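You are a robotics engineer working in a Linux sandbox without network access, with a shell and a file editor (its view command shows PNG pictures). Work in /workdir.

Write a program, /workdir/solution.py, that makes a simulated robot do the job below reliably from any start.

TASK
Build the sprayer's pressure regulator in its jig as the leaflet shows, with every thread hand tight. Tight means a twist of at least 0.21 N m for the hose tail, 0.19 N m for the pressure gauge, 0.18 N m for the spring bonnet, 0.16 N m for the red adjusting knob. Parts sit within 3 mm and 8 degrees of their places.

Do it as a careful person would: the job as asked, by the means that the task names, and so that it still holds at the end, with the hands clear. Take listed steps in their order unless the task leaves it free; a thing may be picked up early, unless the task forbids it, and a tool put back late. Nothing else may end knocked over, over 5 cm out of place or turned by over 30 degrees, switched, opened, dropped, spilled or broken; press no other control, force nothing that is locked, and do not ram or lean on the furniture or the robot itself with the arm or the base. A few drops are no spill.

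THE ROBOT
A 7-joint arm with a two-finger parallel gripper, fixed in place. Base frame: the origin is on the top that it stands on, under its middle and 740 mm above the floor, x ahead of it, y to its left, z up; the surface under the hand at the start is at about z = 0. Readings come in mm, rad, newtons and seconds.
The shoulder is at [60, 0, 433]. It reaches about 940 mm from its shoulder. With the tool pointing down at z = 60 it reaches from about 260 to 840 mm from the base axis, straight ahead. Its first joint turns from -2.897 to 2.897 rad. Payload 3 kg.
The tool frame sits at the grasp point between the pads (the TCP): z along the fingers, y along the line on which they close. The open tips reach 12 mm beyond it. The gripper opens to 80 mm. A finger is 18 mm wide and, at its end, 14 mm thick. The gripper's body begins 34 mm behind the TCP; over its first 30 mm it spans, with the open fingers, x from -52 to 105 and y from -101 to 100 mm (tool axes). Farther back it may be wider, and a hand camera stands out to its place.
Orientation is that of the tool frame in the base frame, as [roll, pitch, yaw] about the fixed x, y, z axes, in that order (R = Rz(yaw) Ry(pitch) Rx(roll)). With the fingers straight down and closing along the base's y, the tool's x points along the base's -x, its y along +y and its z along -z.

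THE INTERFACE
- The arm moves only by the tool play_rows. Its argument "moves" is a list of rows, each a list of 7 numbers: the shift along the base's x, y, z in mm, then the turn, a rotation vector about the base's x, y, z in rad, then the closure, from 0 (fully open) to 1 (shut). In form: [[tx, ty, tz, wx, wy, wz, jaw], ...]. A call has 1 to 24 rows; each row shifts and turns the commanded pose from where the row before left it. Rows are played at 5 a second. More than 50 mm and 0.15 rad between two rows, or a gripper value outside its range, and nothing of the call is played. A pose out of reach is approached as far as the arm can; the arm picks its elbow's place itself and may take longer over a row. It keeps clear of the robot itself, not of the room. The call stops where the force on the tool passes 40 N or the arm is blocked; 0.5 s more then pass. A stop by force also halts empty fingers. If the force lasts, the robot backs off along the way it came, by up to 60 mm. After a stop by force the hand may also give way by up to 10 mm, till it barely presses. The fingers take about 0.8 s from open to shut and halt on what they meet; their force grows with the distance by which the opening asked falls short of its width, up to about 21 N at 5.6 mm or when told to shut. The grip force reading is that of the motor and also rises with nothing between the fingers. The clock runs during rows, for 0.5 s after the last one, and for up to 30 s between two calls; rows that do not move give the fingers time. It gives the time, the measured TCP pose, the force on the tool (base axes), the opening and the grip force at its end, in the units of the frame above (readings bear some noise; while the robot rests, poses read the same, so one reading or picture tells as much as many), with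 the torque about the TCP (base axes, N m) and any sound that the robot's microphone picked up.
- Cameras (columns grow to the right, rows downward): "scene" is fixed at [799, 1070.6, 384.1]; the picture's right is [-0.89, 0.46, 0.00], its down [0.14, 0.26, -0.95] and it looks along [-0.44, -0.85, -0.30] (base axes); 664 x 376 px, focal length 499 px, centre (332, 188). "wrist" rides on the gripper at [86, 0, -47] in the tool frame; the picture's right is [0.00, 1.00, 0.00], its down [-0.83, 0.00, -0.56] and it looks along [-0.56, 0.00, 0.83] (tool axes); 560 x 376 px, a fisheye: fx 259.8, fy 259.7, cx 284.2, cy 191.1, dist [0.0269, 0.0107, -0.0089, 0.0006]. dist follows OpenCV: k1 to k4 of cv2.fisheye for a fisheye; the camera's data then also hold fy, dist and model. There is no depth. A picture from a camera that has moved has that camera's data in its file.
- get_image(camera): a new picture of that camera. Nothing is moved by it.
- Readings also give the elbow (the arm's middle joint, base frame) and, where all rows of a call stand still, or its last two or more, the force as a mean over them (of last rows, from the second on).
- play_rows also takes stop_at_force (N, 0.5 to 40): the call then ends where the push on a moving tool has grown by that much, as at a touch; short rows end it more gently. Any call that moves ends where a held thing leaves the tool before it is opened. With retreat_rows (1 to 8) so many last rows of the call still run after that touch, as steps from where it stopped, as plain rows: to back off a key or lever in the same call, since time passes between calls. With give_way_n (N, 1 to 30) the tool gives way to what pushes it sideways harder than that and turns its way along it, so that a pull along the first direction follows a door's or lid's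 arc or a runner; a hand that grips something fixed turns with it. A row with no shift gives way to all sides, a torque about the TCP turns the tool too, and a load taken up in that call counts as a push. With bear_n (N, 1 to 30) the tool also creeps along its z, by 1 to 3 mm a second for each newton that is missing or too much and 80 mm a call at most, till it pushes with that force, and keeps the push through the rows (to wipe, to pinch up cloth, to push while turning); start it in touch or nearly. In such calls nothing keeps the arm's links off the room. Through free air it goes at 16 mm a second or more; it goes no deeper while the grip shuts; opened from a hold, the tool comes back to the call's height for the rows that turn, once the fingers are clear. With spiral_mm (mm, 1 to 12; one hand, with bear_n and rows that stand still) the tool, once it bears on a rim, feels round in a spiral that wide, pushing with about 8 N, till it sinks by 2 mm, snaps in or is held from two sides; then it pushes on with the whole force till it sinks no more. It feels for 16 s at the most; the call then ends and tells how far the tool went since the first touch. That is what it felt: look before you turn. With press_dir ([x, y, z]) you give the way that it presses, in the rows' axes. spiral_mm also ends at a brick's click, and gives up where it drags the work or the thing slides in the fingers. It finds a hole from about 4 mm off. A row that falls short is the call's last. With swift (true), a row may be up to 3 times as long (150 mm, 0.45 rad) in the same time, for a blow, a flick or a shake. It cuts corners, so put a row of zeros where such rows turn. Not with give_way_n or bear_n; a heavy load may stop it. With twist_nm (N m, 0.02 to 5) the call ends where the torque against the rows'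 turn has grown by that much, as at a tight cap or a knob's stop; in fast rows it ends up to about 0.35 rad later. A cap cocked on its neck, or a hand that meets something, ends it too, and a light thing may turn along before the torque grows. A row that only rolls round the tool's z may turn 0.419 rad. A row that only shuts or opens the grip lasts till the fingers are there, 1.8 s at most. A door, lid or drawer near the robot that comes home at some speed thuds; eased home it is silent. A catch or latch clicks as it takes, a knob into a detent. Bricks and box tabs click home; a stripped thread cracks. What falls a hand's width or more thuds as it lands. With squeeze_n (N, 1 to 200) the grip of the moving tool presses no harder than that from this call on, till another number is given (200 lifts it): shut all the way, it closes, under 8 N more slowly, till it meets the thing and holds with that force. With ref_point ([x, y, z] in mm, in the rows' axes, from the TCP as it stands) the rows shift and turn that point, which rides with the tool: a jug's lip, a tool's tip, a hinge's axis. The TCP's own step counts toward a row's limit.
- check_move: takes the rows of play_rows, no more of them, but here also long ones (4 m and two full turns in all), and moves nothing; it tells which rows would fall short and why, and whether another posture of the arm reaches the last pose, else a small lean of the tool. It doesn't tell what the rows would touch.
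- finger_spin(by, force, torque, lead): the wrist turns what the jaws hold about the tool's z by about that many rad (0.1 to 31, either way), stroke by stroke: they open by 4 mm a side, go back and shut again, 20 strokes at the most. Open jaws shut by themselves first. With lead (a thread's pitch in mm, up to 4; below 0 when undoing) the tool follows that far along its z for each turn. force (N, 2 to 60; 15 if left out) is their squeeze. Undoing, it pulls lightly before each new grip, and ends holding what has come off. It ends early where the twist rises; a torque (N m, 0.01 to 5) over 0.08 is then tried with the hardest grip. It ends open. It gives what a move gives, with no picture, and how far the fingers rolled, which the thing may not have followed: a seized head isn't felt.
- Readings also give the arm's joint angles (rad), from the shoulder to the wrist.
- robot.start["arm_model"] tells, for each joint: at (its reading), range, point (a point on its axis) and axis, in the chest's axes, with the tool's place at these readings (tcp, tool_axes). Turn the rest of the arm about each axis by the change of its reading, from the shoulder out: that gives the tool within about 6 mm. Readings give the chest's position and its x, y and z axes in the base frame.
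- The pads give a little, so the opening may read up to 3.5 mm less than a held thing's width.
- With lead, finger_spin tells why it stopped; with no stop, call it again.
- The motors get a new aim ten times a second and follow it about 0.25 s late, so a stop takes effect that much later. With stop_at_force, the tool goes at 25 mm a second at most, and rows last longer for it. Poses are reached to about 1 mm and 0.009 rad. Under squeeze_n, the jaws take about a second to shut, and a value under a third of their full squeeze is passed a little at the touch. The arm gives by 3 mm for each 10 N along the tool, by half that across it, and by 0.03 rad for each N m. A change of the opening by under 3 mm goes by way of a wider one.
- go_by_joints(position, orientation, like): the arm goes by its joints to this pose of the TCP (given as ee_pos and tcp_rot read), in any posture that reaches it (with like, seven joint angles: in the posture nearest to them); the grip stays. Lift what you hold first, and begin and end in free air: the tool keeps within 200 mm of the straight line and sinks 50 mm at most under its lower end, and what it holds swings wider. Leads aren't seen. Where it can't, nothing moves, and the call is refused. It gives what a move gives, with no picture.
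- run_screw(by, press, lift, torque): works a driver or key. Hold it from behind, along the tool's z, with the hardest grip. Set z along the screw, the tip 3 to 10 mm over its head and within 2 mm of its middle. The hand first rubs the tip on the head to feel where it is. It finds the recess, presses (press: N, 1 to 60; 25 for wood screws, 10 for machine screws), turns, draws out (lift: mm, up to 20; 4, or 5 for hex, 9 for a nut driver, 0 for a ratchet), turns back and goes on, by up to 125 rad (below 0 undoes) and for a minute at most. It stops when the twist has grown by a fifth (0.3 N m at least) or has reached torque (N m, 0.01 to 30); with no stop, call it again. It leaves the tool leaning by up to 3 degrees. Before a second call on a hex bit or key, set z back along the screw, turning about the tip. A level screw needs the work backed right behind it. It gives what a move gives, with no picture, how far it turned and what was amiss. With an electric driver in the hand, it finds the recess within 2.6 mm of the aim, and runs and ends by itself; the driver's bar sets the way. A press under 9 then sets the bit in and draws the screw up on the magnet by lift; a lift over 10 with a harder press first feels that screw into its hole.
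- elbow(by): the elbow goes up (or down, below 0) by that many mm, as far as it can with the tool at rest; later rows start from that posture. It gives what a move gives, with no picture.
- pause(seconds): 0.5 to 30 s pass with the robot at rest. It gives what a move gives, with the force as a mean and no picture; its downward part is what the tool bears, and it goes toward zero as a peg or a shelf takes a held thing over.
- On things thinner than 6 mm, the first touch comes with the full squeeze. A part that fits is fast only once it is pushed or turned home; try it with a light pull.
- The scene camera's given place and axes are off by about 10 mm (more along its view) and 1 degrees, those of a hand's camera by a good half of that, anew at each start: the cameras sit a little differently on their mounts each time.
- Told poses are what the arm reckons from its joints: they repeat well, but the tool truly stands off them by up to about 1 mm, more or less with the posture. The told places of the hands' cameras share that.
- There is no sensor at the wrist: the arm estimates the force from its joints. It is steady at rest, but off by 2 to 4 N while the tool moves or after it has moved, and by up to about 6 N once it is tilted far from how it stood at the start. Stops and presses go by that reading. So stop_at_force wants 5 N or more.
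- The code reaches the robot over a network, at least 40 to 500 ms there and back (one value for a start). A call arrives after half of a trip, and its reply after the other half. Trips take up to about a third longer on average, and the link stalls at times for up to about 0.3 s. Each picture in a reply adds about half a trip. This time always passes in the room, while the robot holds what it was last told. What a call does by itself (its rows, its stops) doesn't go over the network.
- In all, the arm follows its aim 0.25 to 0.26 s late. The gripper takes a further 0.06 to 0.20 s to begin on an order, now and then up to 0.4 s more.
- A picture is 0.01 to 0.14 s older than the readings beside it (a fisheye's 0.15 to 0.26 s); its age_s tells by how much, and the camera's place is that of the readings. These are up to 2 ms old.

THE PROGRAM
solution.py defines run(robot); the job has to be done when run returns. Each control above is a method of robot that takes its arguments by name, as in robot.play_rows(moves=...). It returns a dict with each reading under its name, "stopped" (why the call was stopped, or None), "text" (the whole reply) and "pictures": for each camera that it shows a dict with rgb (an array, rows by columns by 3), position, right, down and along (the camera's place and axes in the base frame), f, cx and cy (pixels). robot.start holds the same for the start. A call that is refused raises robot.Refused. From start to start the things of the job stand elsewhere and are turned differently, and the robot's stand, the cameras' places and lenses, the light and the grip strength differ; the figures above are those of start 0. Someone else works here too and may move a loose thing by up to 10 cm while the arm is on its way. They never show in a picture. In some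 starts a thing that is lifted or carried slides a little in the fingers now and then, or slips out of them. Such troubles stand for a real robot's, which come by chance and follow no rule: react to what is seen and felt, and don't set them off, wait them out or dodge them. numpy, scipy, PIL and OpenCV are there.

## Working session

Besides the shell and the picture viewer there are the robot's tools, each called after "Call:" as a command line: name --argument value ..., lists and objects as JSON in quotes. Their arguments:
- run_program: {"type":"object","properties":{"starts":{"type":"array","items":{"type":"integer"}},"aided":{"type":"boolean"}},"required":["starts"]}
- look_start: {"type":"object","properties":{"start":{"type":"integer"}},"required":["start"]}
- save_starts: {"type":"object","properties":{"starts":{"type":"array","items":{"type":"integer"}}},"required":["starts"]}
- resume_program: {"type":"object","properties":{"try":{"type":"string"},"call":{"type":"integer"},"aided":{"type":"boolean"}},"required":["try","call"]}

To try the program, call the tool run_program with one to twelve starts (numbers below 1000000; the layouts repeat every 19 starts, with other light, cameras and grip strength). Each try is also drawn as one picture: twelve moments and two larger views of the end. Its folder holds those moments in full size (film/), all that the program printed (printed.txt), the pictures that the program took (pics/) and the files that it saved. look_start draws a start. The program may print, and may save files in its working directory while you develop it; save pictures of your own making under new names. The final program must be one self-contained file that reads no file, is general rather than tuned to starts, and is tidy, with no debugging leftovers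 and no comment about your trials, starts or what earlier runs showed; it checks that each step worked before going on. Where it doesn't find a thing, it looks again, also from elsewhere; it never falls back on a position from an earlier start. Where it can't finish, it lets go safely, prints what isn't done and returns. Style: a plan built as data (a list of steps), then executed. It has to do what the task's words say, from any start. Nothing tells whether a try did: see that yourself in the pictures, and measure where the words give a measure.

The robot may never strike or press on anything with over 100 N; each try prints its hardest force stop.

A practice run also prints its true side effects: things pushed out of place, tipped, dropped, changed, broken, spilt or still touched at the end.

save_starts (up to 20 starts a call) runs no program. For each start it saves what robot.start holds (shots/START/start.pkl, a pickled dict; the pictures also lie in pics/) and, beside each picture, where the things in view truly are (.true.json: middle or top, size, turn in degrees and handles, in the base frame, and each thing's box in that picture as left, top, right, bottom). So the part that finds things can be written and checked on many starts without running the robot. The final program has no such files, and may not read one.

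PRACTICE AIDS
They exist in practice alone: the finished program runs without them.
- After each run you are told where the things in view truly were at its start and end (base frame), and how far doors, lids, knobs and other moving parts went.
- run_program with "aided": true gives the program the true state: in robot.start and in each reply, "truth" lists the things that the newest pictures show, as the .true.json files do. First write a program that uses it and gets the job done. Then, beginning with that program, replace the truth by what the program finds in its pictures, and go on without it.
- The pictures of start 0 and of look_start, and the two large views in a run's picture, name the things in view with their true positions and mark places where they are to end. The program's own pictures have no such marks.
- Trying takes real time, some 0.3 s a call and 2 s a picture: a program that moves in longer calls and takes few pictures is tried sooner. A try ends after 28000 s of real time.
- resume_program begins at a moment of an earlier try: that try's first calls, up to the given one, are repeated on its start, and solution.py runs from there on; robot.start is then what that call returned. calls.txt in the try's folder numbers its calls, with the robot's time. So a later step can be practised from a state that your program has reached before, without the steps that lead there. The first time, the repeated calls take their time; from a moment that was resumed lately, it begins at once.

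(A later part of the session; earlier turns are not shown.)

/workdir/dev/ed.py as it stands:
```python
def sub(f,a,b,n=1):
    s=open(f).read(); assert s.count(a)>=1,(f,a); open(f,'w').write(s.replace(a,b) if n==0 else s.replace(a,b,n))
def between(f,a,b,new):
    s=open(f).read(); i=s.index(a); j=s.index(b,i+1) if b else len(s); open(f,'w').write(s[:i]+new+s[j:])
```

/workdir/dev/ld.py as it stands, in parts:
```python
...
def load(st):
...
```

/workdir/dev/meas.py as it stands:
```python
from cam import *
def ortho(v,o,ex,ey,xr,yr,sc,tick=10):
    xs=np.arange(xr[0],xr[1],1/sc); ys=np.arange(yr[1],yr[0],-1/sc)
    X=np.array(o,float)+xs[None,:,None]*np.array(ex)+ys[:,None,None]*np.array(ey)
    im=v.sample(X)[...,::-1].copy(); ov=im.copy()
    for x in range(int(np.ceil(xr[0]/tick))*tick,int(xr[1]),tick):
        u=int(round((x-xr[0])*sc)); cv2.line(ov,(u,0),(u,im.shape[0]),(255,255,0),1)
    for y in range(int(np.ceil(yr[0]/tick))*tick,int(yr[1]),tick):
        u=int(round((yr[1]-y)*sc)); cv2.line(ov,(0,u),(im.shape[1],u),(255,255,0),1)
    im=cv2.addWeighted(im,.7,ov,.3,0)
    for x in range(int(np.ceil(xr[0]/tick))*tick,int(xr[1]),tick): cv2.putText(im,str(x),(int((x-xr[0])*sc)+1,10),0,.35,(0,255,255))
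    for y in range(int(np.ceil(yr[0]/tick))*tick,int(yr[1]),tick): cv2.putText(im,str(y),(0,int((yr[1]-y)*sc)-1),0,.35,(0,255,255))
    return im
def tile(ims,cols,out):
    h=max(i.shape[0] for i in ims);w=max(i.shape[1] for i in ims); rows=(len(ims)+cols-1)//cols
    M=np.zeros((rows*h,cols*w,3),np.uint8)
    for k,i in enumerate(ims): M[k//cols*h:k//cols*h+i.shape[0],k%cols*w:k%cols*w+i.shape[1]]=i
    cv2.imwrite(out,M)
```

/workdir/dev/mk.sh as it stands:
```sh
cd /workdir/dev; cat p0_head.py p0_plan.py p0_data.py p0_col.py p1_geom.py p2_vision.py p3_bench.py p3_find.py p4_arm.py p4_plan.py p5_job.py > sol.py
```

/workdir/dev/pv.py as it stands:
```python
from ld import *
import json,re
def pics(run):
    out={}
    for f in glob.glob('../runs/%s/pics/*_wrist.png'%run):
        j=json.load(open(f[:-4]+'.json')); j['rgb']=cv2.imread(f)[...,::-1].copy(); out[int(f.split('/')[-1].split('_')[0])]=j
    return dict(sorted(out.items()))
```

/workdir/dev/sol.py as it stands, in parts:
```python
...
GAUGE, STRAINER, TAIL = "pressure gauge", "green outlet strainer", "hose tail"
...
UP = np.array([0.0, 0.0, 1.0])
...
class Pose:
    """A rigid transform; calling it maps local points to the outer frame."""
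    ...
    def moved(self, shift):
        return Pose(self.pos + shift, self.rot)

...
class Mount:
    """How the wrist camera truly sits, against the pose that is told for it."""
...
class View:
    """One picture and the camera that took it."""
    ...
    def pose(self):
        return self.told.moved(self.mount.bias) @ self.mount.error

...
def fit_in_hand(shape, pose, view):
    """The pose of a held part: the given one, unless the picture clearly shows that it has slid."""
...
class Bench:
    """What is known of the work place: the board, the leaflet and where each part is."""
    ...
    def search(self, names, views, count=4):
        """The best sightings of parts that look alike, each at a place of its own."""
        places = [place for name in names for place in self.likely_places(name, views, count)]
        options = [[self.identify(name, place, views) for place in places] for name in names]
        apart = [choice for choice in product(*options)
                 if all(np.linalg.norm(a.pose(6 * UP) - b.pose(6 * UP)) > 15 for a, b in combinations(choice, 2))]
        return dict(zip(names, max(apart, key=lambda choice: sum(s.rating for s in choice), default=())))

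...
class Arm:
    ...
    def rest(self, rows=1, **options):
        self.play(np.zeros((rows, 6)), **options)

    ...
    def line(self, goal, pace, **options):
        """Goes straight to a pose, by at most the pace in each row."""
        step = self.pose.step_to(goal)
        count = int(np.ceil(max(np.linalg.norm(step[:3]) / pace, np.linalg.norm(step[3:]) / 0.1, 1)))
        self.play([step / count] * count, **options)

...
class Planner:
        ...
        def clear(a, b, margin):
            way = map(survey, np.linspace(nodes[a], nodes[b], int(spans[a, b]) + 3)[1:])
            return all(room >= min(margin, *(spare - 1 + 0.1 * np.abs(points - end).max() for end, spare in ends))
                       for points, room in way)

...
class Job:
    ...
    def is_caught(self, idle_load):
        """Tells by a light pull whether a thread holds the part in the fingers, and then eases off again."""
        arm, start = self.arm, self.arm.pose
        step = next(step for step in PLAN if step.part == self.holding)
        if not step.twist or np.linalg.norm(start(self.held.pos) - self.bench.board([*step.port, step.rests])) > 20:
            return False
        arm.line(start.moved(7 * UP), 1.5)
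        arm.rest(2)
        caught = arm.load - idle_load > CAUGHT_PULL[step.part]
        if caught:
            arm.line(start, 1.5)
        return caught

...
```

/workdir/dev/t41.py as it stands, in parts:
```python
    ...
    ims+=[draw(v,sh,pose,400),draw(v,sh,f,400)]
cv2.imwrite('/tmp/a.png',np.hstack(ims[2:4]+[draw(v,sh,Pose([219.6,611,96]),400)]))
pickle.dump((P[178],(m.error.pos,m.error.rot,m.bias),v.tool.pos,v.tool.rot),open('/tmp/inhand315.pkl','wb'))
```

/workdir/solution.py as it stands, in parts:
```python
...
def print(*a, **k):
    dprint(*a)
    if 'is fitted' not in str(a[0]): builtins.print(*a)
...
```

Call:
run_program --starts '[315,320,321,322,325,332]' --aided true

```text
start 315: the program ran to its end; ended at 2291 s after 912 calls; force stops 0; side effects: none; picture: runs/030_start315/film.png
truly, at the start (base frame, mm): steel seat ring middle [356.0, 765.0, 20.0], turned 116.0 degrees; white valve poppet middle [369.0, 707.0, 29.0], turned 53.0 degrees; blue valve spring middle [65.0, 547.0, 15.0], turned 103.0 degrees; spring button middle [67.0, 704.0, 8.0], turned 62.0 degrees; green outlet strainer middle [305.0, 567.0, 26.0], turned 65.0 degrees; hose tail middle [179.0, 768.0, 38.0], turned -125.0 degrees; pressure gauge middle [141.0, 511.0, 34.0], turned -132.0 degrees; spring bonnet middle [300.0, 282.0, 47.0], turned 99.0 degrees; red adjusting knob middle [316.0, 501.0, 33.0], turned 145.0 degrees; regulator body middle [231.0, 550.0, 39.0], turned -90.0 degrees; regulator board middle [230.0, 550.0, 16.0], turned -90.0 degrees; regulator leaflet middle [510.0, 510.0, 133.0], turned -89.0 degrees
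truly, at the end (base frame, mm): hose tail middle [220.0, 612.0, 72.0], turned 67.0 degrees; pressure gauge middle [220.0, 488.0, 63.0], turned 67.0 degrees; spring bonnet middle [220.0, 550.0, 85.0], turned -57.0 degrees; red adjusting knob middle [220.0, 550.0, 124.0], turned -147.0 degrees; regulator body middle [231.0, 550.0, 39.0], turned -90.0 degrees; regulator board middle [230.0, 550.0, 16.0], turned -90.0 degrees; regulator leaflet middle [510.0, 510.0, 133.0], turned -89.0 degrees
TUG  gauge False pull -0.3 idle 0.5 dz 6.9 body z 39.0 after dz 6.9 load 0.2
TUG  gauge False pull -1.6 idle 1.6 dz 5.0 body z 39.0 after dz 5.0 load -0.0
Trying again, as the pressure gauge did not go in.
TUG  gauge False pull 0.8 idle -0.8 dz 7.2 body z 39.0 after dz 7.2 load -0.0
TUG e tail False pull -1.5 idle 1.7 dz 6.5 body z 39.0 after dz 6.5 load 0.2
TUG e tail False pull -0.2 idle 0.4 dz 6.7 body z 39.0 after dz 6.7 load 0.2
Trying again, as the hose tail did not go in.
TUG e tail False pull -0.5 idle 0.1 dz 7.1 body z 39.0 after dz 7.1 load -0.4
Trying again, as the spring button is no longer where it was.
TUG bonnet False pull 0.8 idle 1.0 dz 7.2 body z 39.0 after dz 7.2 load 1.8
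TUG bonnet False pull -1.3 idle 0.9 dz 6.6 body z 39.0 after dz 6.6 load -0.4
Trying again, as the spring bonnet did not go in.
TUG bonnet False pull 1.2 idle 0.1 dz 6.9 body z 39.0 after dz 6.9 load 1.3
TUG g knob False pull -0.9 idle 1.2 dz 7.0 body z 39.0 after dz 7.0 load 0.3
TUG g knob False pull 0.0 idle 0.8 dz 7.2 body z 39.0 after dz 7.2 load 0.8
Trying again, as the red adjusting knob did not go in.
TUG g knob False pull -0.3 idle -0.2 dz 7.3 body z 39.0 after dz 7.3 load -0.5
END fitted 9 real 2497 cpu 192 sim 2291 pics 173 grip 46

start 320: the program ran to its end; ended at 1984 s after 935 calls; force stops 0; side effects: none; picture: runs/030_start320/film.png
truly, at the start (base frame, mm): steel seat ring middle [759.0, 374.0, 20.0], turned 146.0 degrees; white valve poppet middle [368.0, 305.0, 29.0], turned -92.0 degrees; blue valve spring middle [552.0, 161.0, 29.0], turned -28.0 degrees; spring button middle [730.0, 413.0, 22.0], turned -142.0 degrees; green outlet strainer middle [612.0, 409.0, 26.0], turned -131.0 degrees; hose tail middle [665.0, 481.0, 38.0], turned 55.0 degrees; pressure gauge middle [184.0, 336.0, 20.0], turned 71.0 degrees; spring bonnet middle [414.0, 373.0, 47.0], turned 101.0 degrees; red adjusting knob middle [464.0, 447.0, 33.0], turned 100.0 degrees; regulator body middle [482.0, 296.0, 39.0], turned -135.0 degrees; regulator board middle [481.0, 297.0, 16.0], turned -135.0 degrees
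truly, at the end (base frame, mm): hose tail middle [518.0, 347.0, 72.0], turned 102.0 degrees; pressure gauge middle [429.0, 260.0, 63.0], turned -136.0 degrees; spring bonnet middle [474.0, 304.0, 85.0], turned -160.0 degrees; red adjusting knob middle [474.0, 304.0, 124.0], turned -162.0 degrees; regulator body middle [481.0, 296.0, 39.0], turned -135.0 degrees; regulator board middle [481.0, 297.0, 16.0], turned -135.0 degrees; regulator leaflet middle [695.0, 115.0, 133.0], turned -134.0 degrees
TUG  gauge True pull 3.7 idle 0.8 dz 6.4 body z 39.0 after dz 0.2 load 4.2
TUG  gauge False pull 2.1 idle -1.5 dz 6.6 body z 39.0 after dz 6.6 load 0.6
TUG e tail False pull 0.2 idle 0.6 dz 7.2 body z 39.0 after dz 7.2 load 0.8
TUG e tail False pull 1.2 idle -0.1 dz 7.0 body z 39.0 after dz 7.0 load 1.1
Trying again, as the hose tail did not go in.
Trying again, as the hose tail slipped out of the fingers.
TUG e tail False pull 1.3 idle -0.4 dz 7.1 body z 39.0 after dz 7.1 load 0.9
TUG bonnet False pull 0.2 idle 0.8 dz 7.2 body z 39.0 after dz 7.2 load 1.0
TUG bonnet False pull 0.7 idle 0.8 dz 7.3 body z 39.0 after dz 7.3 load 1.5
Trying again, as the spring bonnet did not go in.
TUG bonnet False pull 2.8 idle -1.6 dz 6.6 body z 39.0 after dz 6.6 load 1.2
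TUG g knob False pull 1.1 idle 0.9 dz 6.7 body z 39.0 after dz 6.7 load 2.0
TUG g knob False pull 0.5 idle 0.2 dz 6.8 body z 39.0 after dz 6.8 load 0.7
Trying again, as the red adjusting knob did not go in.
TUG g knob False pull 2.3 idle -0.5 dz 6.9 body z 39.0 after dz 6.9 load 1.8
END fitted 9 real 2442 cpu 219 sim 1984 pics 183 grip 22

start 321: the program ran to its end; ended at 2108 s after 856 calls; force stops 0; side effects: none; picture: runs/030_start321/film.png
truly, at the start (base frame, mm): steel seat ring middle [384.0, 292.0, 10.0], turned 32.0 degrees; white valve poppet middle [507.0, 310.0, 29.0], turned -109.0 degrees; blue valve spring middle [528.0, 119.0, 29.0], turned 172.0 degrees; spring button middle [625.0, 525.0, 8.0], turned -127.0 degrees; green outlet strainer middle [746.0, 402.0, 26.0], turned 97.0 degrees; hose tail middle [601.0, 68.0, 38.0], turned 87.0 degrees; pressure gauge middle [461.0, 143.0, 34.0], turned 74.0 degrees; spring bonnet middle [402.0, 201.0, 47.0], turned 5.0 degrees; red adjusting knob middle [293.0, 71.0, 33.0], turned -56.0 degrees; regulator leaflet middle [759.0, 34.0, 133.0], turned -135.0 degrees; regulator body middle [552.0, 225.0, 39.0], turned -135.0 degrees; regulator board middle [552.0, 226.0, 16.0], turned -135.0 degrees
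truly, at the end (base frame, mm): hose tail middle [588.0, 277.0, 72.0], turned -154.0 degrees; pressure gauge middle [501.0, 189.0, 63.0], turned 142.0 degrees; spring bonnet middle [544.0, 233.0, 85.0], turned 77.0 degrees; red adjusting knob middle [544.0, 233.0, 124.0], turned -58.0 degrees; regulator body middle [552.0, 225.0, 39.0], turned -135.0 degrees; regulator board middle [552.0, 226.0, 16.0], turned -135.0 degrees; regulator leaflet middle [759.0, 34.0, 133.0], turned -135.0 degrees
TUG  gauge False pull 1.7 idle 1.9 dz 7.2 body z 39.0 after dz 7.2 load 3.6
TUG  gauge False pull -0.8 idle 2.6 dz 6.7 body z 39.0 after dz 6.7 load 1.8
Trying again, as the pressure gauge did not go in.
TUG  gauge False pull 1.9 idle 1.6 dz 6.5 body z 39.0 after dz 6.5 load 3.5
TUG e tail False pull 1.8 idle 3.4 dz 6.5 body z 39.0 after dz 6.5 load 5.2
TUG e tail False pull 1.5 idle 2.7 dz 7.2 body z 39.0 after dz 7.2 load 4.2
Trying again, as the hose tail did not go in.
TUG e tail False pull 0.6 idle 3.3 dz 6.5 body z 39.0 after dz 6.5 load 3.9
TUG bonnet False pull 1.0 idle 2.8 dz 6.9 body z 39.0 after dz 6.9 load 3.8
TUG bonnet False pull -0.3 idle 2.7 dz 6.7 body z 39.0 after dz 6.7 load 2.4
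Trying again, as the spring bonnet did not go in.
TUG bonnet False pull 1.2 idle 2.5 dz 6.5 body z 39.0 after dz 6.5 load 3.7
TUG g knob False pull 0.1 idle 3.2 dz 7.6 body z 39.0 after dz 7.6 load 3.3
TUG g knob True pull 12.3 idle 1.8 dz 3.7 body z 43.0 after dz 0.2 load 11.7
TUG g knob True pull 12.5 idle 1.9 dz 4.9 body z 44.0 after dz 0.1 load 12.7
Trying again, as the red adjusting knob is held by its thread.
END fitted 9 real 2463 cpu 191 sim 2108 pics 164 grip 32

start 322: the program ran to its end; ended at 1800 s after 835 calls; force stops 0; side effects: none; picture: runs/030_start322/film.png
truly, at the start (base frame, mm): steel seat ring middle [322.0, 0.0, 20.0], turned -171.0 degrees; white valve poppet middle [325.0, 194.0, 29.0], turned 95.0 degrees; blue valve spring middle [323.0, 271.0, 29.0], turned 100.0 degrees; spring button middle [286.0, 4.0, 22.0], turned 105.0 degrees; green outlet strainer middle [400.0, 195.0, 26.0], turned -49.0 degrees; hose tail middle [387.0, 6.0, 38.0], turned 13.0 degrees; pressure gauge middle [529.0, 251.0, 34.0], turned 49.0 degrees; spring bonnet middle [511.0, 47.0, 47.0], turned -6.0 degrees; red adjusting knob middle [679.0, 86.0, 33.0], turned 26.0 degrees; regulator leaflet middle [482.0, 413.0, 133.0], turned 0.0 degrees; regulator body middle [450.0, 131.0, 39.0], turned 0.0 degrees; regulator board middle [450.0, 130.0, 16.0], turned 0.0 degrees
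truly, at the end (base frame, mm): hose tail middle [388.0, 119.0, 72.0], turned 4.0 degrees; pressure gauge middle [512.0, 120.0, 63.0], turned 29.0 degrees; spring bonnet middle [450.0, 120.0, 85.0], turned 10.0 degrees; red adjusting knob middle [450.0, 120.0, 124.0], turned 12.0 degrees; regulator body middle [450.0, 131.0, 39.0], turned 0.0 degrees; regulator board middle [450.0, 130.0, 16.0], turned 0.0 degrees; regulator leaflet middle [482.0, 413.0, 133.0], turned 0.0 degrees
TUG  gauge False pull 1.5 idle 0.2 dz 7.0 body z 39.0 after dz 7.0 load 1.7
TUG  gauge False pull -0.2 idle 0.6 dz 7.2 body z 39.0 after dz 7.2 load 0.4
Trying again, as the pressure gauge did not go in.
TUG  gauge False pull 1.0 idle -0.5 dz 6.6 body z 39.0 after dz 6.6 load 0.5
TUG e tail False pull 0.3 idle 0.7 dz 6.9 body z 39.0 after dz 6.9 load 1.0
TUG e tail False pull 1.0 idle -0.3 dz 6.7 body z 39.0 after dz 6.7 load 0.7
Trying again, as the hose tail did not go in.
TUG e tail False pull 0.4 idle 0.5 dz 7.0 body z 39.0 after dz 7.0 load 0.9
TUG bonnet False pull 0.6 idle 0.7 dz 6.9 body z 39.0 after dz 6.9 load 1.3
TUG bonnet True pull 9.7 idle 1.0 dz 4.4 body z 43.0 after dz 0.3 load 5.6
TUG bonnet True pull 12.8 idle -1.2 dz 3.4 body z 43.0 after dz 0.7 load 8.8
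Trying again, as the spring bonnet is held by its thread.
TUG g knob False pull 0.7 idle -0.0 dz 6.5 body z 39.0 after dz 6.5 load 0.7
TUG g knob False pull -0.1 idle 0.3 dz 7.1 body z 39.0 after dz 7.1 load 0.2
Trying again, as the red adjusting knob did not go in.
TUG g knob False pull 0.5 idle -0.3 dz 6.7 body z 39.0 after dz 6.7 load 0.2
END fitted 9 real 2115 cpu 181 sim 1800 pics 158 grip 30

start 325: the program ran to its end; ended at 2343 s after 1097 calls; force stops 0; side effects: none; picture: runs/030_start325/film.png
truly, at the start (base frame, mm): steel seat ring middle [247.0, 498.0, 20.0], turned -69.0 degrees; white valve poppet middle [274.0, 439.0, 15.0], turned 176.0 degrees; blue valve spring middle [277.0, 583.0, 29.0], turned 87.0 degrees; spring button middle [124.0, 314.0, 22.0], turned -102.0 degrees; green outlet strainer middle [202.0, 393.0, 26.0], turned -144.0 degrees; hose tail middle [153.0, 647.0, 38.0], turned -7.0 degrees; pressure gauge middle [283.0, 730.0, 34.0], turned -50.0 degrees; spring bonnet middle [346.0, 683.0, 47.0], turned 169.0 degrees; red adjusting knob middle [253.0, 800.0, 33.0], turned -107.0 degrees
truly, at the end (base frame, mm): hose tail middle [119.0, 500.0, 72.0], turned -72.0 degrees; pressure gauge middle [207.0, 588.0, 63.0], turned 169.0 degrees; spring bonnet middle [163.0, 544.0, 85.0], turned 29.0 degrees; red adjusting knob middle [163.0, 544.0, 124.0], turned 88.0 degrees; regulator body middle [155.0, 552.0, 39.0], turned 45.0 degrees; regulator board middle [156.0, 552.0, 16.0], turned 45.0 degrees; regulator leaflet middle [-101.0, 679.0, 133.0], turned 46.0 degrees
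TUG  gauge False pull -1.3 idle 0.9 dz 6.4 body z 39.0 after dz 6.4 load -0.4
TUG  gauge False pull 1.7 idle -0.8 dz 6.9 body z 39.0 after dz 6.9 load 0.9
Trying again, as the pressure gauge did not go in.
TUG  gauge False pull 1.6 idle 0.6 dz 6.8 body z 39.0 after dz 6.8 load 2.2
Trying again, as the green outlet strainer slipped out of the fingers.
TUG e tail False pull 1.4 idle 0.5 dz 6.7 body z 39.0 after dz 6.7 load 1.9
TUG e tail False pull 0.1 idle 1.2 dz 6.5 body z 39.0 after dz 6.5 load 1.3
Trying again, as the hose tail did not go in.
TUG e tail False pull 0.6 idle 0.4 dz 6.3 body z 39.0 after dz 6.3 load 1.0
TUG bonnet False pull -0.2 idle 0.6 dz 7.0 body z 39.0 after dz 7.0 load 0.4
TUG bonnet False pull 0.0 idle 1.8 dz 2.2 body z 39.0 after dz 2.2 load 1.8
Trying again, as the spring bonnet did not go in.
TUG bonnet False pull 1.3 idle 1.3 dz 6.9 body z 39.0 after dz 6.9 load 2.6
TUG g knob False pull 1.6 idle 1.2 dz 7.0 body z 39.0 after dz 7.0 load 2.8
TUG g knob False pull 2.0 idle -0.7 dz 6.4 body z 39.0 after dz 6.4 load 1.3
Trying again, as the red adjusting knob did not go in.
Trying again, as the red adjusting knob slipped out of the fingers.
Trying again, as the red adjusting knob slipped out of the fingers.
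TUG g knob False pull 2.8 idle -0.4 dz 7.4 body z 39.0 after dz 7.4 load 2.4
END fitted 9 real 2817 cpu 267 sim 2343 pics 225 grip 46

start 332: the program ran to its end; ended at 2229 s after 867 calls; force stops 0; side effects: none; picture: runs/030_start332/film.png
truly, at the start (base frame, mm): steel seat ring middle [526.0, -154.0, 20.0], turned -86.0 degrees; white valve poppet middle [431.0, -160.0, 29.0], turned -126.0 degrees; blue valve spring middle [308.0, -202.0, 29.0], turned -91.0 degrees; spring button middle [262.0, -279.0, 22.0], turned 100.0 degrees; green outlet strainer middle [226.0, -237.0, 26.0], turned 88.0 degrees; hose tail middle [359.0, -32.0, 38.0], turned -178.0 degrees; pressure gauge middle [311.0, -380.0, 20.0], turned -3.0 degrees; spring bonnet middle [437.0, -368.0, 47.0], turned -176.0 degrees; red adjusting knob middle [543.0, -337.0, 33.0], turned 171.0 degrees; regulator body middle [411.0, -225.0, 39.0], turned -45.0 degrees; regulator board middle [410.0, -226.0, 16.0], turned -45.0 degrees; regulator leaflet middle [572.0, 1.0, 133.0], turned -42.0 degrees
truly, at the end (base frame, mm): hose tail middle [359.0, -190.0, 72.0], turned 24.0 degrees; pressure gauge middle [447.0, -277.0, 63.0], turned -95.0 degrees; spring bonnet middle [403.0, -233.0, 85.0], turned 96.0 degrees; red adjusting knob middle [403.0, -233.0, 124.0], turned 82.0 degrees; regulator body middle [411.0, -225.0, 39.0], turned -45.0 degrees; regulator board middle [410.0, -226.0, 16.0], turned -45.0 degrees; regulator leaflet middle [572.0, 1.0, 133.0], turned -42.0 degrees
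TUG  gauge False pull 0.2 idle -0.6 dz 7.2 body z 39.0 after dz 7.2 load -0.4
TUG  gauge False pull -0.3 idle -1.7 dz 6.5 body z 39.0 after dz 6.5 load -2.0
Trying again, as the pressure gauge did not go in.
TUG  gauge False pull 2.0 idle -1.4 dz 6.8 body z 39.0 after dz 6.8 load 0.6
TUG e tail False pull 2.0 idle -1.8 dz 7.2 body z 39.0 after dz 7.2 load 0.2
TUG e tail False pull 1.1 idle -1.0 dz 6.8 body z 39.0 after dz 6.8 load 0.1
Trying again, as the hose tail did not go in.
TUG e tail False pull -0.6 idle -0.0 dz 7.2 body z 39.0 after dz 7.2 load -0.6
TUG bonnet False pull -0.6 idle 0.9 dz 6.7 body z 39.0 after dz 6.7 load 0.3
TUG bonnet False pull 1.1 idle -0.3 dz 6.8 body z 39.0 after dz 6.8 load 0.8
Trying again, as the spring bonnet did not go in.
TUG bonnet False pull 0.3 idle -0.2 dz 6.5 body z 39.0 after dz 6.5 load 0.1
TUG g knob False pull -0.9 idle 0.7 dz 6.9 body z 39.0 after dz 6.9 load -0.2
TUG g knob False pull -0.6 idle 0.5 dz 6.8 body z 39.0 after dz 6.8 load -0.1
Trying again, as the red adjusting knob did not go in.
TUG g knob False pull 0.8 idle -0.7 dz 6.5 body z 39.0 after dz 6.5 load 0.1
END fitted 9 real 2595 cpu 198 sim 2228 pics 169 grip 37
```

```bash
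cd /workdir/dev; python - <<'E'
from ed import *
sub('p5_job.py','''        arm.line(start.moved(7 * UP), 1.5)
        arm.rest(2)
        caught =''','''        for lift in (3, 6):
            arm.line(start.moved(lift * UP), 1.5)
        arm.rest(2)
        caught =''')
E
sh mk.sh; python lint.py; cp sol.py ../solution.py
grep -n "hose tail" ../runs/030_start315/dbg.txt | cut -c1-190 | head -12
python - <<'E'
import glob,re,collections,numpy as np
D=collections.defaultdict(list)
for f in glob.glob('../runs/0[123]*/dbg.txt'):
    if f.split('/')[2][:3]<'015': continue
    for l in open(f):
        m=re.search(r'follow_slide',l)
        m=re.search(r'next_transfer ([a-z ]+?) tilt',l)
        if m: part=m.group(1)
        m=re.search(r'insert foot \[(.*?)\]',l)
        if m: D[part].append(float(m.group(1).split()[2]))
for k,v in D.items(): print(k,len(v),np.percentile(v,[0,5,50,95,100]))
E
```

```text
unused def run 1619
49:#246 t=600 v50 identify hose tail 0.91 at [-217.8  -51.    37.9] tilt 0 (err [-1.3 -0.9 -0.3] true tilt 0) [1s]
50:#246 t=600 v50 next_transfer hose tail tilt 0>0 lean 0>0 w 31/43 tcp [ 0.  0. 18.] to [-62. -10.  53.] [0s]
52:FORCED short hose tail
61:Trying again, as the hose tail did not go in.
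64:#297 t=700 v56 identify hose tail 0.86 at [ 160.  -110.4   38.1] tilt 0 (err [-0.6 -0.7 -0.2] true tilt 0) [1s]
67:#316 t=734 v62 identify hose tail 0.88 at [ 159.9 -110.4   38.1] tilt 0 (err [-0.6 -0.7 -0.2] true tilt 0) [1s]
68:#316 t=734 v62 next_transfer hose tail tilt 0>0 lean 0>0 w 31/43 tcp [ 0.  0. 18.] to [-62. -10.  53.] [0s]
73:#343 t=788 v67 inspect hose tail 0.58 True (want 53) at [-61.6 -10.4  77.4] tilt 0 (err [-0.6 -1.1  0.1] true tilt 0) [16s]
74:FORCED negative hose tail
75:#352 t=804 v70 identify hose tail 0.60 at [-61.5 -10.3  77.3] tilt 0 (err [-0.6 -1.2  0. ] true tilt 0) [3s]
76:#352 t=804 v70 next_transfer hose tail tilt 0>0 lean 0>0 w 31/43 tcp [ 0.  0. 18.] to [-62. -10.  53.] [0s]
82:#387 t=864 v75 inspect hose tail 0.57 True (want 53) at [-61.5  -9.6  77.1] tilt 0 (err [-0.9 -1.2 -0.2] true tilt 0) [16s]
pressure gauge 39 [47.3  47.49 48.1  48.61 48.7 ]
green outlet strainer 34 [43.7   44.    45.65  47.835 48.   ]
hose tail 41 [52.7 52.8 53.2 53.6 53.8]
steel seat ring 34 [57.5   57.5   58.75  62.105 62.3  ]
white valve poppet 35 [47.8  48.6  49.   50.13 53.  ]
blue valve spring 30 [64.3   64.49  64.9   65.255 65.6  ]
spring button 35 [87.7  87.8  89.1  90.86 91.2 ]
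red adjusting knob 38 [113.3   113.485 113.95  115.83  116.1  ]
spring bonnet 35 [57.6  57.77 58.2  58.43 58.5 ]
```

```bash
cd /workdir/dev; cat > t42.py <<'E'
from ld import *
pic,mm,p,R=pickle.load(open('/tmp/inhand315.pkl','rb')); m=Mount(); m.error=Pose(mm[0],mm[1]); m.bias=mm[2]
v=View(pic,m,Pose(p,R),30); sh=Bench(Pose()).shapes[TAIL]
fe=sol.fit_edges; out=[]
def spy(*a,**k):
    r=fe(*a,**k); out.append(r); return r
sol.fit_edges=spy
for off in ([0,1.05,-18.3],[0,0,-18.3],[0,0,-17],[0,0,-16]):
    out.clear(); pose=Pose(p+off); f=fit_in_hand(sh,pose,v)
    b=max(out[1:],key=lambda r:r[1])
    print(off,'result',f.pos-pose.pos,'| stays',out[0][0].pos-pose.pos,round(out[0][1],2),'| slid',b[0].pos-pose.pos,round(b[1],2))
E
python t42.py
```

```text
[0, 1.05, -18.3] result [0. 0. 0.] | stays [-0.23 -0.52 -0.29] 0.45 | slid [-0.27 -0.38 -1.26] 0.52
[0, 0, -18.3] result [0. 0. 0.] | stays [-0.36 -0.15 -0.21] 0.48 | slid [-0.32  0.28 -0.9 ] 0.52
[0, 0, -17] result [-0.48 -0.9  -1.31] | stays [-0.41 -0.43 -0.29] 0.38 | slid [-0.35  0.09 -2.08] 0.52
[0, 0, -16] result [-0.49 -0.89 -2.3 ] | stays [-0.36 -0.12 -0.08] 0.3 | slid [-0.38 -0.05 -3.03] 0.51
```

Call:
run_program --starts '[353,354,355,356,357,358,359,360]'

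```text
start 353: the program ran to its end; ended at 1203 s after 467 calls; force stops 0; side effects: none; picture: runs/031_start353/film.png
truly, at the start (base frame, mm): steel seat ring middle [356.0, 765.0, 20.0], turned 116.0 degrees; white valve poppet middle [369.0, 707.0, 29.0], turned 53.0 degrees; blue valve spring middle [65.0, 547.0, 15.0], turned 103.0 degrees; spring button middle [67.0, 704.0, 8.0], turned 62.0 degrees; green outlet strainer middle [305.0, 567.0, 26.0], turned 65.0 degrees; hose tail middle [179.0, 768.0, 38.0], turned -125.0 degrees; pressure gauge middle [141.0, 511.0, 34.0], turned -132.0 degrees; spring bonnet middle [300.0, 282.0, 47.0], turned 99.0 degrees; red adjusting knob middle [316.0, 501.0, 33.0], turned 145.0 degrees; regulator body middle [231.0, 550.0, 39.0], turned -90.0 degrees; regulator board middle [230.0, 550.0, 16.0], turned -90.0 degrees; regulator leaflet middle [510.0, 510.0, 133.0], turned -89.0 degrees
truly, at the end (base frame, mm): hose tail middle [220.0, 612.0, 72.0], turned -70.0 degrees; pressure gauge middle [220.0, 488.0, 63.0], turned -64.0 degrees; spring bonnet middle [220.0, 550.0, 85.0], turned 169.0 degrees; red adjusting knob middle [220.0, 550.0, 124.0], turned 104.0 degrees; regulator body middle [231.0, 550.0, 39.0], turned -90.0 degrees; regulator board middle [230.0, 550.0, 16.0], turned -90.0 degrees; regulator leaflet middle [510.0, 510.0, 133.0], turned -89.0 degrees
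The pressure gauge is fitted.
The green outlet strainer is fitted.
The hose tail is fitted.
The steel seat ring is fitted.
The white valve poppet is fitted.
The blue valve spring is fitted.
The spring button is fitted.
The spring bonnet is fitted.
The red adjusting knob is fitted.

start 354: the program ran to its end; ended at 1261 s after 458 calls; force stops 0; side effects: none; picture: runs/031_start354/film.png
truly, at the start (base frame, mm): steel seat ring middle [491.0, 293.0, 20.0], turned -150.0 degrees; white valve poppet middle [334.0, 299.0, 29.0], turned 178.0 degrees; blue valve spring middle [560.0, 327.0, 29.0], turned -123.0 degrees; spring button middle [366.0, 34.0, 22.0], turned 113.0 degrees; green outlet strainer middle [274.0, 114.0, 26.0], turned 38.0 degrees; hose tail middle [324.0, 41.0, 38.0], turned 96.0 degrees; pressure gauge middle [640.0, 191.0, 34.0], turned 56.0 degrees; spring bonnet middle [509.0, 98.0, 47.0], turned 9.0 degrees; red adjusting knob middle [496.0, 21.0, 19.0], turned -30.0 degrees; regulator leaflet middle [497.0, 458.0, 133.0], turned 0.0 degrees
truly, at the end (base frame, mm): hose tail middle [438.0, 169.0, 72.0], turned 105.0 degrees; pressure gauge middle [562.0, 169.0, 63.0], turned 78.0 degrees; spring bonnet middle [500.0, 169.0, 85.0], turned -61.0 degrees; red adjusting knob middle [500.0, 169.0, 124.0], turned -7.0 degrees; regulator body middle [500.0, 181.0, 39.0], turned 0.0 degrees; regulator board middle [500.0, 180.0, 16.0], turned 0.0 degrees; regulator leaflet middle [497.0, 458.0, 133.0], turned 0.0 degrees
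The pressure gauge is fitted.
The green outlet strainer is fitted.
The hose tail is fitted.
The steel seat ring is fitted.
The white valve poppet is fitted.
The blue valve spring is fitted.
The spring button is fitted.
The spring bonnet is fitted.
The red adjusting knob is fitted.

start 355: the program ran to its end; ended at 1894 s after 735 calls; force stops 0; side effects: none; picture: runs/031_start355/film.png
truly, at the start (base frame, mm): steel seat ring middle [352.0, 437.0, 10.0], turned 0.0 degrees; white valve poppet middle [394.0, 445.0, 9.0], turned 1.0 degrees; blue valve spring middle [420.0, 110.0, 15.0], turned 19.0 degrees; spring button middle [457.0, 421.0, 22.0], turned -89.0 degrees; green outlet strainer middle [426.0, 161.0, 26.0], turned 123.0 degrees; hose tail middle [551.0, 411.0, 38.0], turned 178.0 degrees; pressure gauge middle [272.0, 340.0, 34.0], turned -142.0 degrees; spring bonnet middle [735.0, 200.0, 47.0], turned 164.0 degrees; red adjusting knob middle [493.0, 377.0, 33.0], turned 13.0 degrees; regulator body middle [450.0, 281.0, 39.0], turned 0.0 degrees; regulator board middle [450.0, 280.0, 16.0], turned 0.0 degrees
truly, at the end (base frame, mm): hose tail middle [388.0, 269.0, 72.0], turned 139.0 degrees; pressure gauge middle [512.0, 270.0, 63.0], turned -114.0 degrees; spring bonnet middle [450.0, 270.0, 85.0], turned -164.0 degrees; red adjusting knob middle [450.0, 270.0, 124.0], turned 3.0 degrees; regulator body middle [450.0, 281.0, 39.0], turned 0.0 degrees; regulator board middle [450.0, 280.0, 16.0], turned 0.0 degrees; regulator leaflet middle [450.0, 560.0, 133.0], turned 0.0 degrees
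The pressure gauge is fitted.
The green outlet strainer is fitted.
The hose tail is fitted.
The steel seat ring is fitted.
Trying again, as the arm refused a move.
Trying again, as the white valve poppet did not go in.
The white valve poppet is fitted.
Trying again, as the blue valve spring did not go in.
The blue valve spring is fitted.
The spring button is fitted.
The spring bonnet is fitted.
Trying again, as the red adjusting knob slipped out of the fingers.
The red adjusting knob is fitted.

start 356: the program ran to its end; ended at 1358 s after 490 calls; force stops 0; side effects: none; picture: runs/031_start356/film.png
truly, at the start (base frame, mm): steel seat ring middle [315.0, 211.0, 20.0], turned 51.0 degrees; white valve poppet middle [516.0, 514.0, 15.0], turned 115.0 degrees; blue valve spring middle [360.0, 343.0, 15.0], turned 24.0 degrees; spring button middle [505.0, 329.0, 22.0], turned -142.0 degrees; green outlet strainer middle [559.0, 370.0, 26.0], turned 125.0 degrees; hose tail middle [568.0, 481.0, 38.0], turned -74.0 degrees; pressure gauge middle [644.0, 212.0, 34.0], turned -79.0 degrees; spring bonnet middle [480.0, 408.0, 47.0], turned 22.0 degrees; red adjusting knob middle [308.0, 279.0, 19.0], turned 38.0 degrees; regulator leaflet middle [692.0, 41.0, 133.0], turned -136.0 degrees; regulator body middle [482.0, 225.0, 39.0], turned -135.0 degrees; regulator board middle [481.0, 226.0, 16.0], turned -135.0 degrees
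truly, at the end (base frame, mm): hose tail middle [517.0, 277.0, 72.0], turned -135.0 degrees; pressure gauge middle [430.0, 189.0, 63.0], turned -154.0 degrees; spring bonnet middle [474.0, 233.0, 85.0], turned 49.0 degrees; red adjusting knob middle [474.0, 233.0, 124.0], turned 64.0 degrees; regulator body middle [481.0, 225.0, 39.0], turned -135.0 degrees; regulator board middle [481.0, 226.0, 16.0], turned -135.0 degrees; regulator leaflet middle [692.0, 41.0, 133.0], turned -136.0 degrees
The pressure gauge is fitted.
The green outlet strainer is fitted.
The hose tail is fitted.
The steel seat ring is fitted.
The white valve poppet is fitted.
The blue valve spring is fitted.
The spring button is fitted.
The spring bonnet is fitted.
The red adjusting knob is fitted.

start 357: the program ran to its end; ended at 1457 s after 544 calls; force stops 0; side effects: none; picture: runs/031_start357/film.png
truly, at the start (base frame, mm): steel seat ring middle [579.0, 73.0, 20.0], turned -9.0 degrees; white valve poppet middle [619.0, 430.0, 29.0], turned -74.0 degrees; blue valve spring middle [406.0, 239.0, 15.0], turned 2.0 degrees; spring button middle [564.0, 401.0, 8.0], turned -59.0 degrees; green outlet strainer middle [688.0, 426.0, 26.0], turned 74.0 degrees; hose tail middle [770.0, 327.0, 38.0], turned 27.0 degrees; pressure gauge middle [727.0, 240.0, 34.0], turned 48.0 degrees; spring bonnet middle [499.0, 344.0, 33.0], turned 145.0 degrees; red adjusting knob middle [296.0, 28.0, 33.0], turned -91.0 degrees; regulator body middle [552.0, 155.0, 39.0], turned -135.0 degrees; regulator board middle [552.0, 156.0, 16.0], turned -135.0 degrees
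truly, at the end (base frame, mm): hose tail middle [588.0, 206.0, 72.0], turned 51.0 degrees; pressure gauge middle [501.0, 118.0, 63.0], turned 64.0 degrees; spring bonnet middle [544.0, 162.0, 85.0], turned 161.0 degrees; red adjusting knob middle [544.0, 162.0, 124.0], turned -7.0 degrees; regulator body middle [552.0, 154.0, 39.0], turned -135.0 degrees; regulator board middle [552.0, 156.0, 16.0], turned -135.0 degrees; regulator leaflet middle [799.0, 15.0, 133.0], turned -136.0 degrees
The pressure gauge is fitted.
The green outlet strainer is fitted.
The hose tail is fitted.
The steel seat ring is fitted.
The white valve poppet is fitted.
The blue valve spring is fitted.
The spring button is fitted.
The spring bonnet is fitted.
Trying again, as the red adjusting knob slipped out of the fingers.
The red adjusting knob is fitted.

start 358: the program ran to its end; ended at 1585 s after 652 calls; force stops 0; side effects: none; picture: runs/031_start358/film.png
truly, at the start (base frame, mm): steel seat ring middle [759.0, 374.0, 20.0], turned 146.0 degrees; white valve poppet middle [368.0, 305.0, 29.0], turned -92.0 degrees; blue valve spring middle [552.0, 161.0, 29.0], turned -28.0 degrees; spring button middle [730.0, 413.0, 22.0], turned -142.0 degrees; green outlet strainer middle [612.0, 409.0, 26.0], turned -131.0 degrees; hose tail middle [665.0, 481.0, 38.0], turned 55.0 degrees; pressure gauge middle [184.0, 336.0, 20.0], turned 71.0 degrees; spring bonnet middle [414.0, 373.0, 47.0], turned 101.0 degrees; red adjusting knob middle [464.0, 447.0, 33.0], turned 100.0 degrees; regulator leaflet middle [695.0, 115.0, 133.0], turned -134.0 degrees; regulator body middle [482.0, 296.0, 39.0], turned -135.0 degrees; regulator board middle [481.0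, 297.0, 16.0], turned -135.0 degrees
truly, at the end (base frame, mm): hose tail middle [518.0, 347.0, 72.0], turned 69.0 degrees; pressure gauge middle [429.0, 260.0, 63.0], turned -159.0 degrees; spring bonnet middle [474.0, 304.0, 85.0], turned 149.0 degrees; red adjusting knob middle [474.0, 304.0, 124.0], turned -133.0 degrees; regulator body middle [481.0, 296.0, 39.0], turned -135.0 degrees; regulator board middle [481.0, 297.0, 16.0], turned -135.0 degrees; regulator leaflet middle [695.0, 115.0, 133.0], turned -134.0 degrees
The pressure gauge is fitted.
The green outlet strainer is fitted.
The hose tail is fitted.
The steel seat ring is fitted.
The white valve poppet is fitted.
Trying again, as the blue valve spring slipped out of the fingers.
The blue valve spring is fitted.
The spring button is fitted.
The spring bonnet is fitted.
Trying again, as the red adjusting knob slipped out of the fingers.
The red adjusting knob is fitted.

start 359: the program ran to its end; ended at 1723 s after 525 calls; force stops 0; side effects: none; picture: runs/031_start359/film.png
truly, at the start (base frame, mm): steel seat ring middle [384.0, 292.0, 10.0], turned 32.0 degrees; white valve poppet middle [507.0, 310.0, 29.0], turned -109.0 degrees; blue valve spring middle [528.0, 119.0, 29.0], turned 172.0 degrees; spring button middle [625.0, 525.0, 8.0], turned -127.0 degrees; green outlet strainer middle [746.0, 402.0, 26.0], turned 97.0 degrees; hose tail middle [601.0, 68.0, 38.0], turned 87.0 degrees; pressure gauge middle [461.0, 143.0, 34.0], turned 74.0 degrees; spring bonnet middle [402.0, 201.0, 47.0], turned 5.0 degrees; red adjusting knob middle [293.0, 71.0, 33.0], turned -56.0 degrees
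truly, at the end (base frame, mm): hose tail middle [588.0, 277.0, 72.0], turned 154.0 degrees; pressure gauge middle [500.0, 189.0, 63.0], turned 95.0 degrees; spring bonnet middle [544.0, 233.0, 85.0], turned 29.0 degrees; red adjusting knob middle [544.0, 233.0, 124.0], turned 162.0 degrees; regulator body middle [552.0, 225.0, 39.0], turned -135.0 degrees; regulator board middle [552.0, 226.0, 16.0], turned -135.0 degrees; regulator leaflet middle [759.0, 34.0, 133.0], turned -135.0 degrees
The pressure gauge is fitted.
The green outlet strainer is fitted.
The hose tail is fitted.
The steel seat ring is fitted.
The white valve poppet is fitted.
Trying again, as the blue valve spring slipped out of the fingers.
The blue valve spring is fitted.
The spring button is fitted.
The spring bonnet is fitted.
The red adjusting knob is fitted.

start 360: the program ran to its end; ended at 1297 s after 472 calls; force stops 0; side effects: none; picture: runs/031_start360/film.png
truly, at the start (base frame, mm): steel seat ring middle [322.0, 0.0, 20.0], turned -171.0 degrees; white valve poppet middle [325.0, 194.0, 29.0], turned 95.0 degrees; blue valve spring middle [323.0, 271.0, 29.0], turned 100.0 degrees; spring button middle [286.0, 4.0, 22.0], turned 105.0 degrees; green outlet strainer middle [400.0, 195.0, 26.0], turned -49.0 degrees; hose tail middle [387.0, 6.0, 38.0], turned 13.0 degrees; pressure gauge middle [529.0, 251.0, 34.0], turned 49.0 degrees; spring bonnet middle [511.0, 47.0, 47.0], turned -6.0 degrees; red adjusting knob middle [679.0, 86.0, 33.0], turned 26.0 degrees; regulator body middle [450.0, 131.0, 39.0], turned 0.0 degrees; regulator leaflet middle [482.0, 413.0, 133.0], turned 0.0 degrees; regulator board middle [450.0, 130.0, 16.0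], turned 0.0 degrees
truly, at the end (base frame, mm): hose tail middle [388.0, 119.0, 72.0], turned 1.0 degrees; pressure gauge middle [512.0, 120.0, 63.0], turned 34.0 degrees; spring bonnet middle [450.0, 120.0, 85.0], turned 6.0 degrees; red adjusting knob middle [450.0, 120.0, 124.0], turned -15.0 degrees; regulator body middle [450.0, 131.0, 39.0], turned 0.0 degrees; regulator board middle [450.0, 130.0, 16.0], turned 0.0 degrees; regulator leaflet middle [482.0, 413.0, 133.0], turned 0.0 degrees
The pressure gauge is fitted.
The green outlet strainer is fitted.
The hose tail is fitted.
The steel seat ring is fitted.
The white valve poppet is fitted.
The blue valve spring is fitted.
The spring button is fitted.
The spring bonnet is fitted.
The red adjusting knob is fitted.
```

```bash
cd /workdir/dev; cat > sheet.py <<'E'
from pv import *
run,a,b=sys.argv[1],int(sys.argv[2]),int(sys.argv[3]); P=pics(run); ks=list(P)[a:b]; print(len(P))
T=[]
for k in ks:
    im=P[k]['rgb'][::-1,::-1,::-1][20:220,176:376]; im=cv2.resize(im,(170,170),interpolation=cv2.INTER_AREA); cv2.putText(im,str(k),(2,12),0,.45,(0,255,255),1); T.append(im)
T+=[0*T[0]]*(-len(T)%9); cv2.imwrite('/tmp/a.png',np.vstack([np.hstack(T[i:i+9]) for i in range(0,len(T),9)]))
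E
python sheet.py 031_start355 40 112
```

```text
143
```

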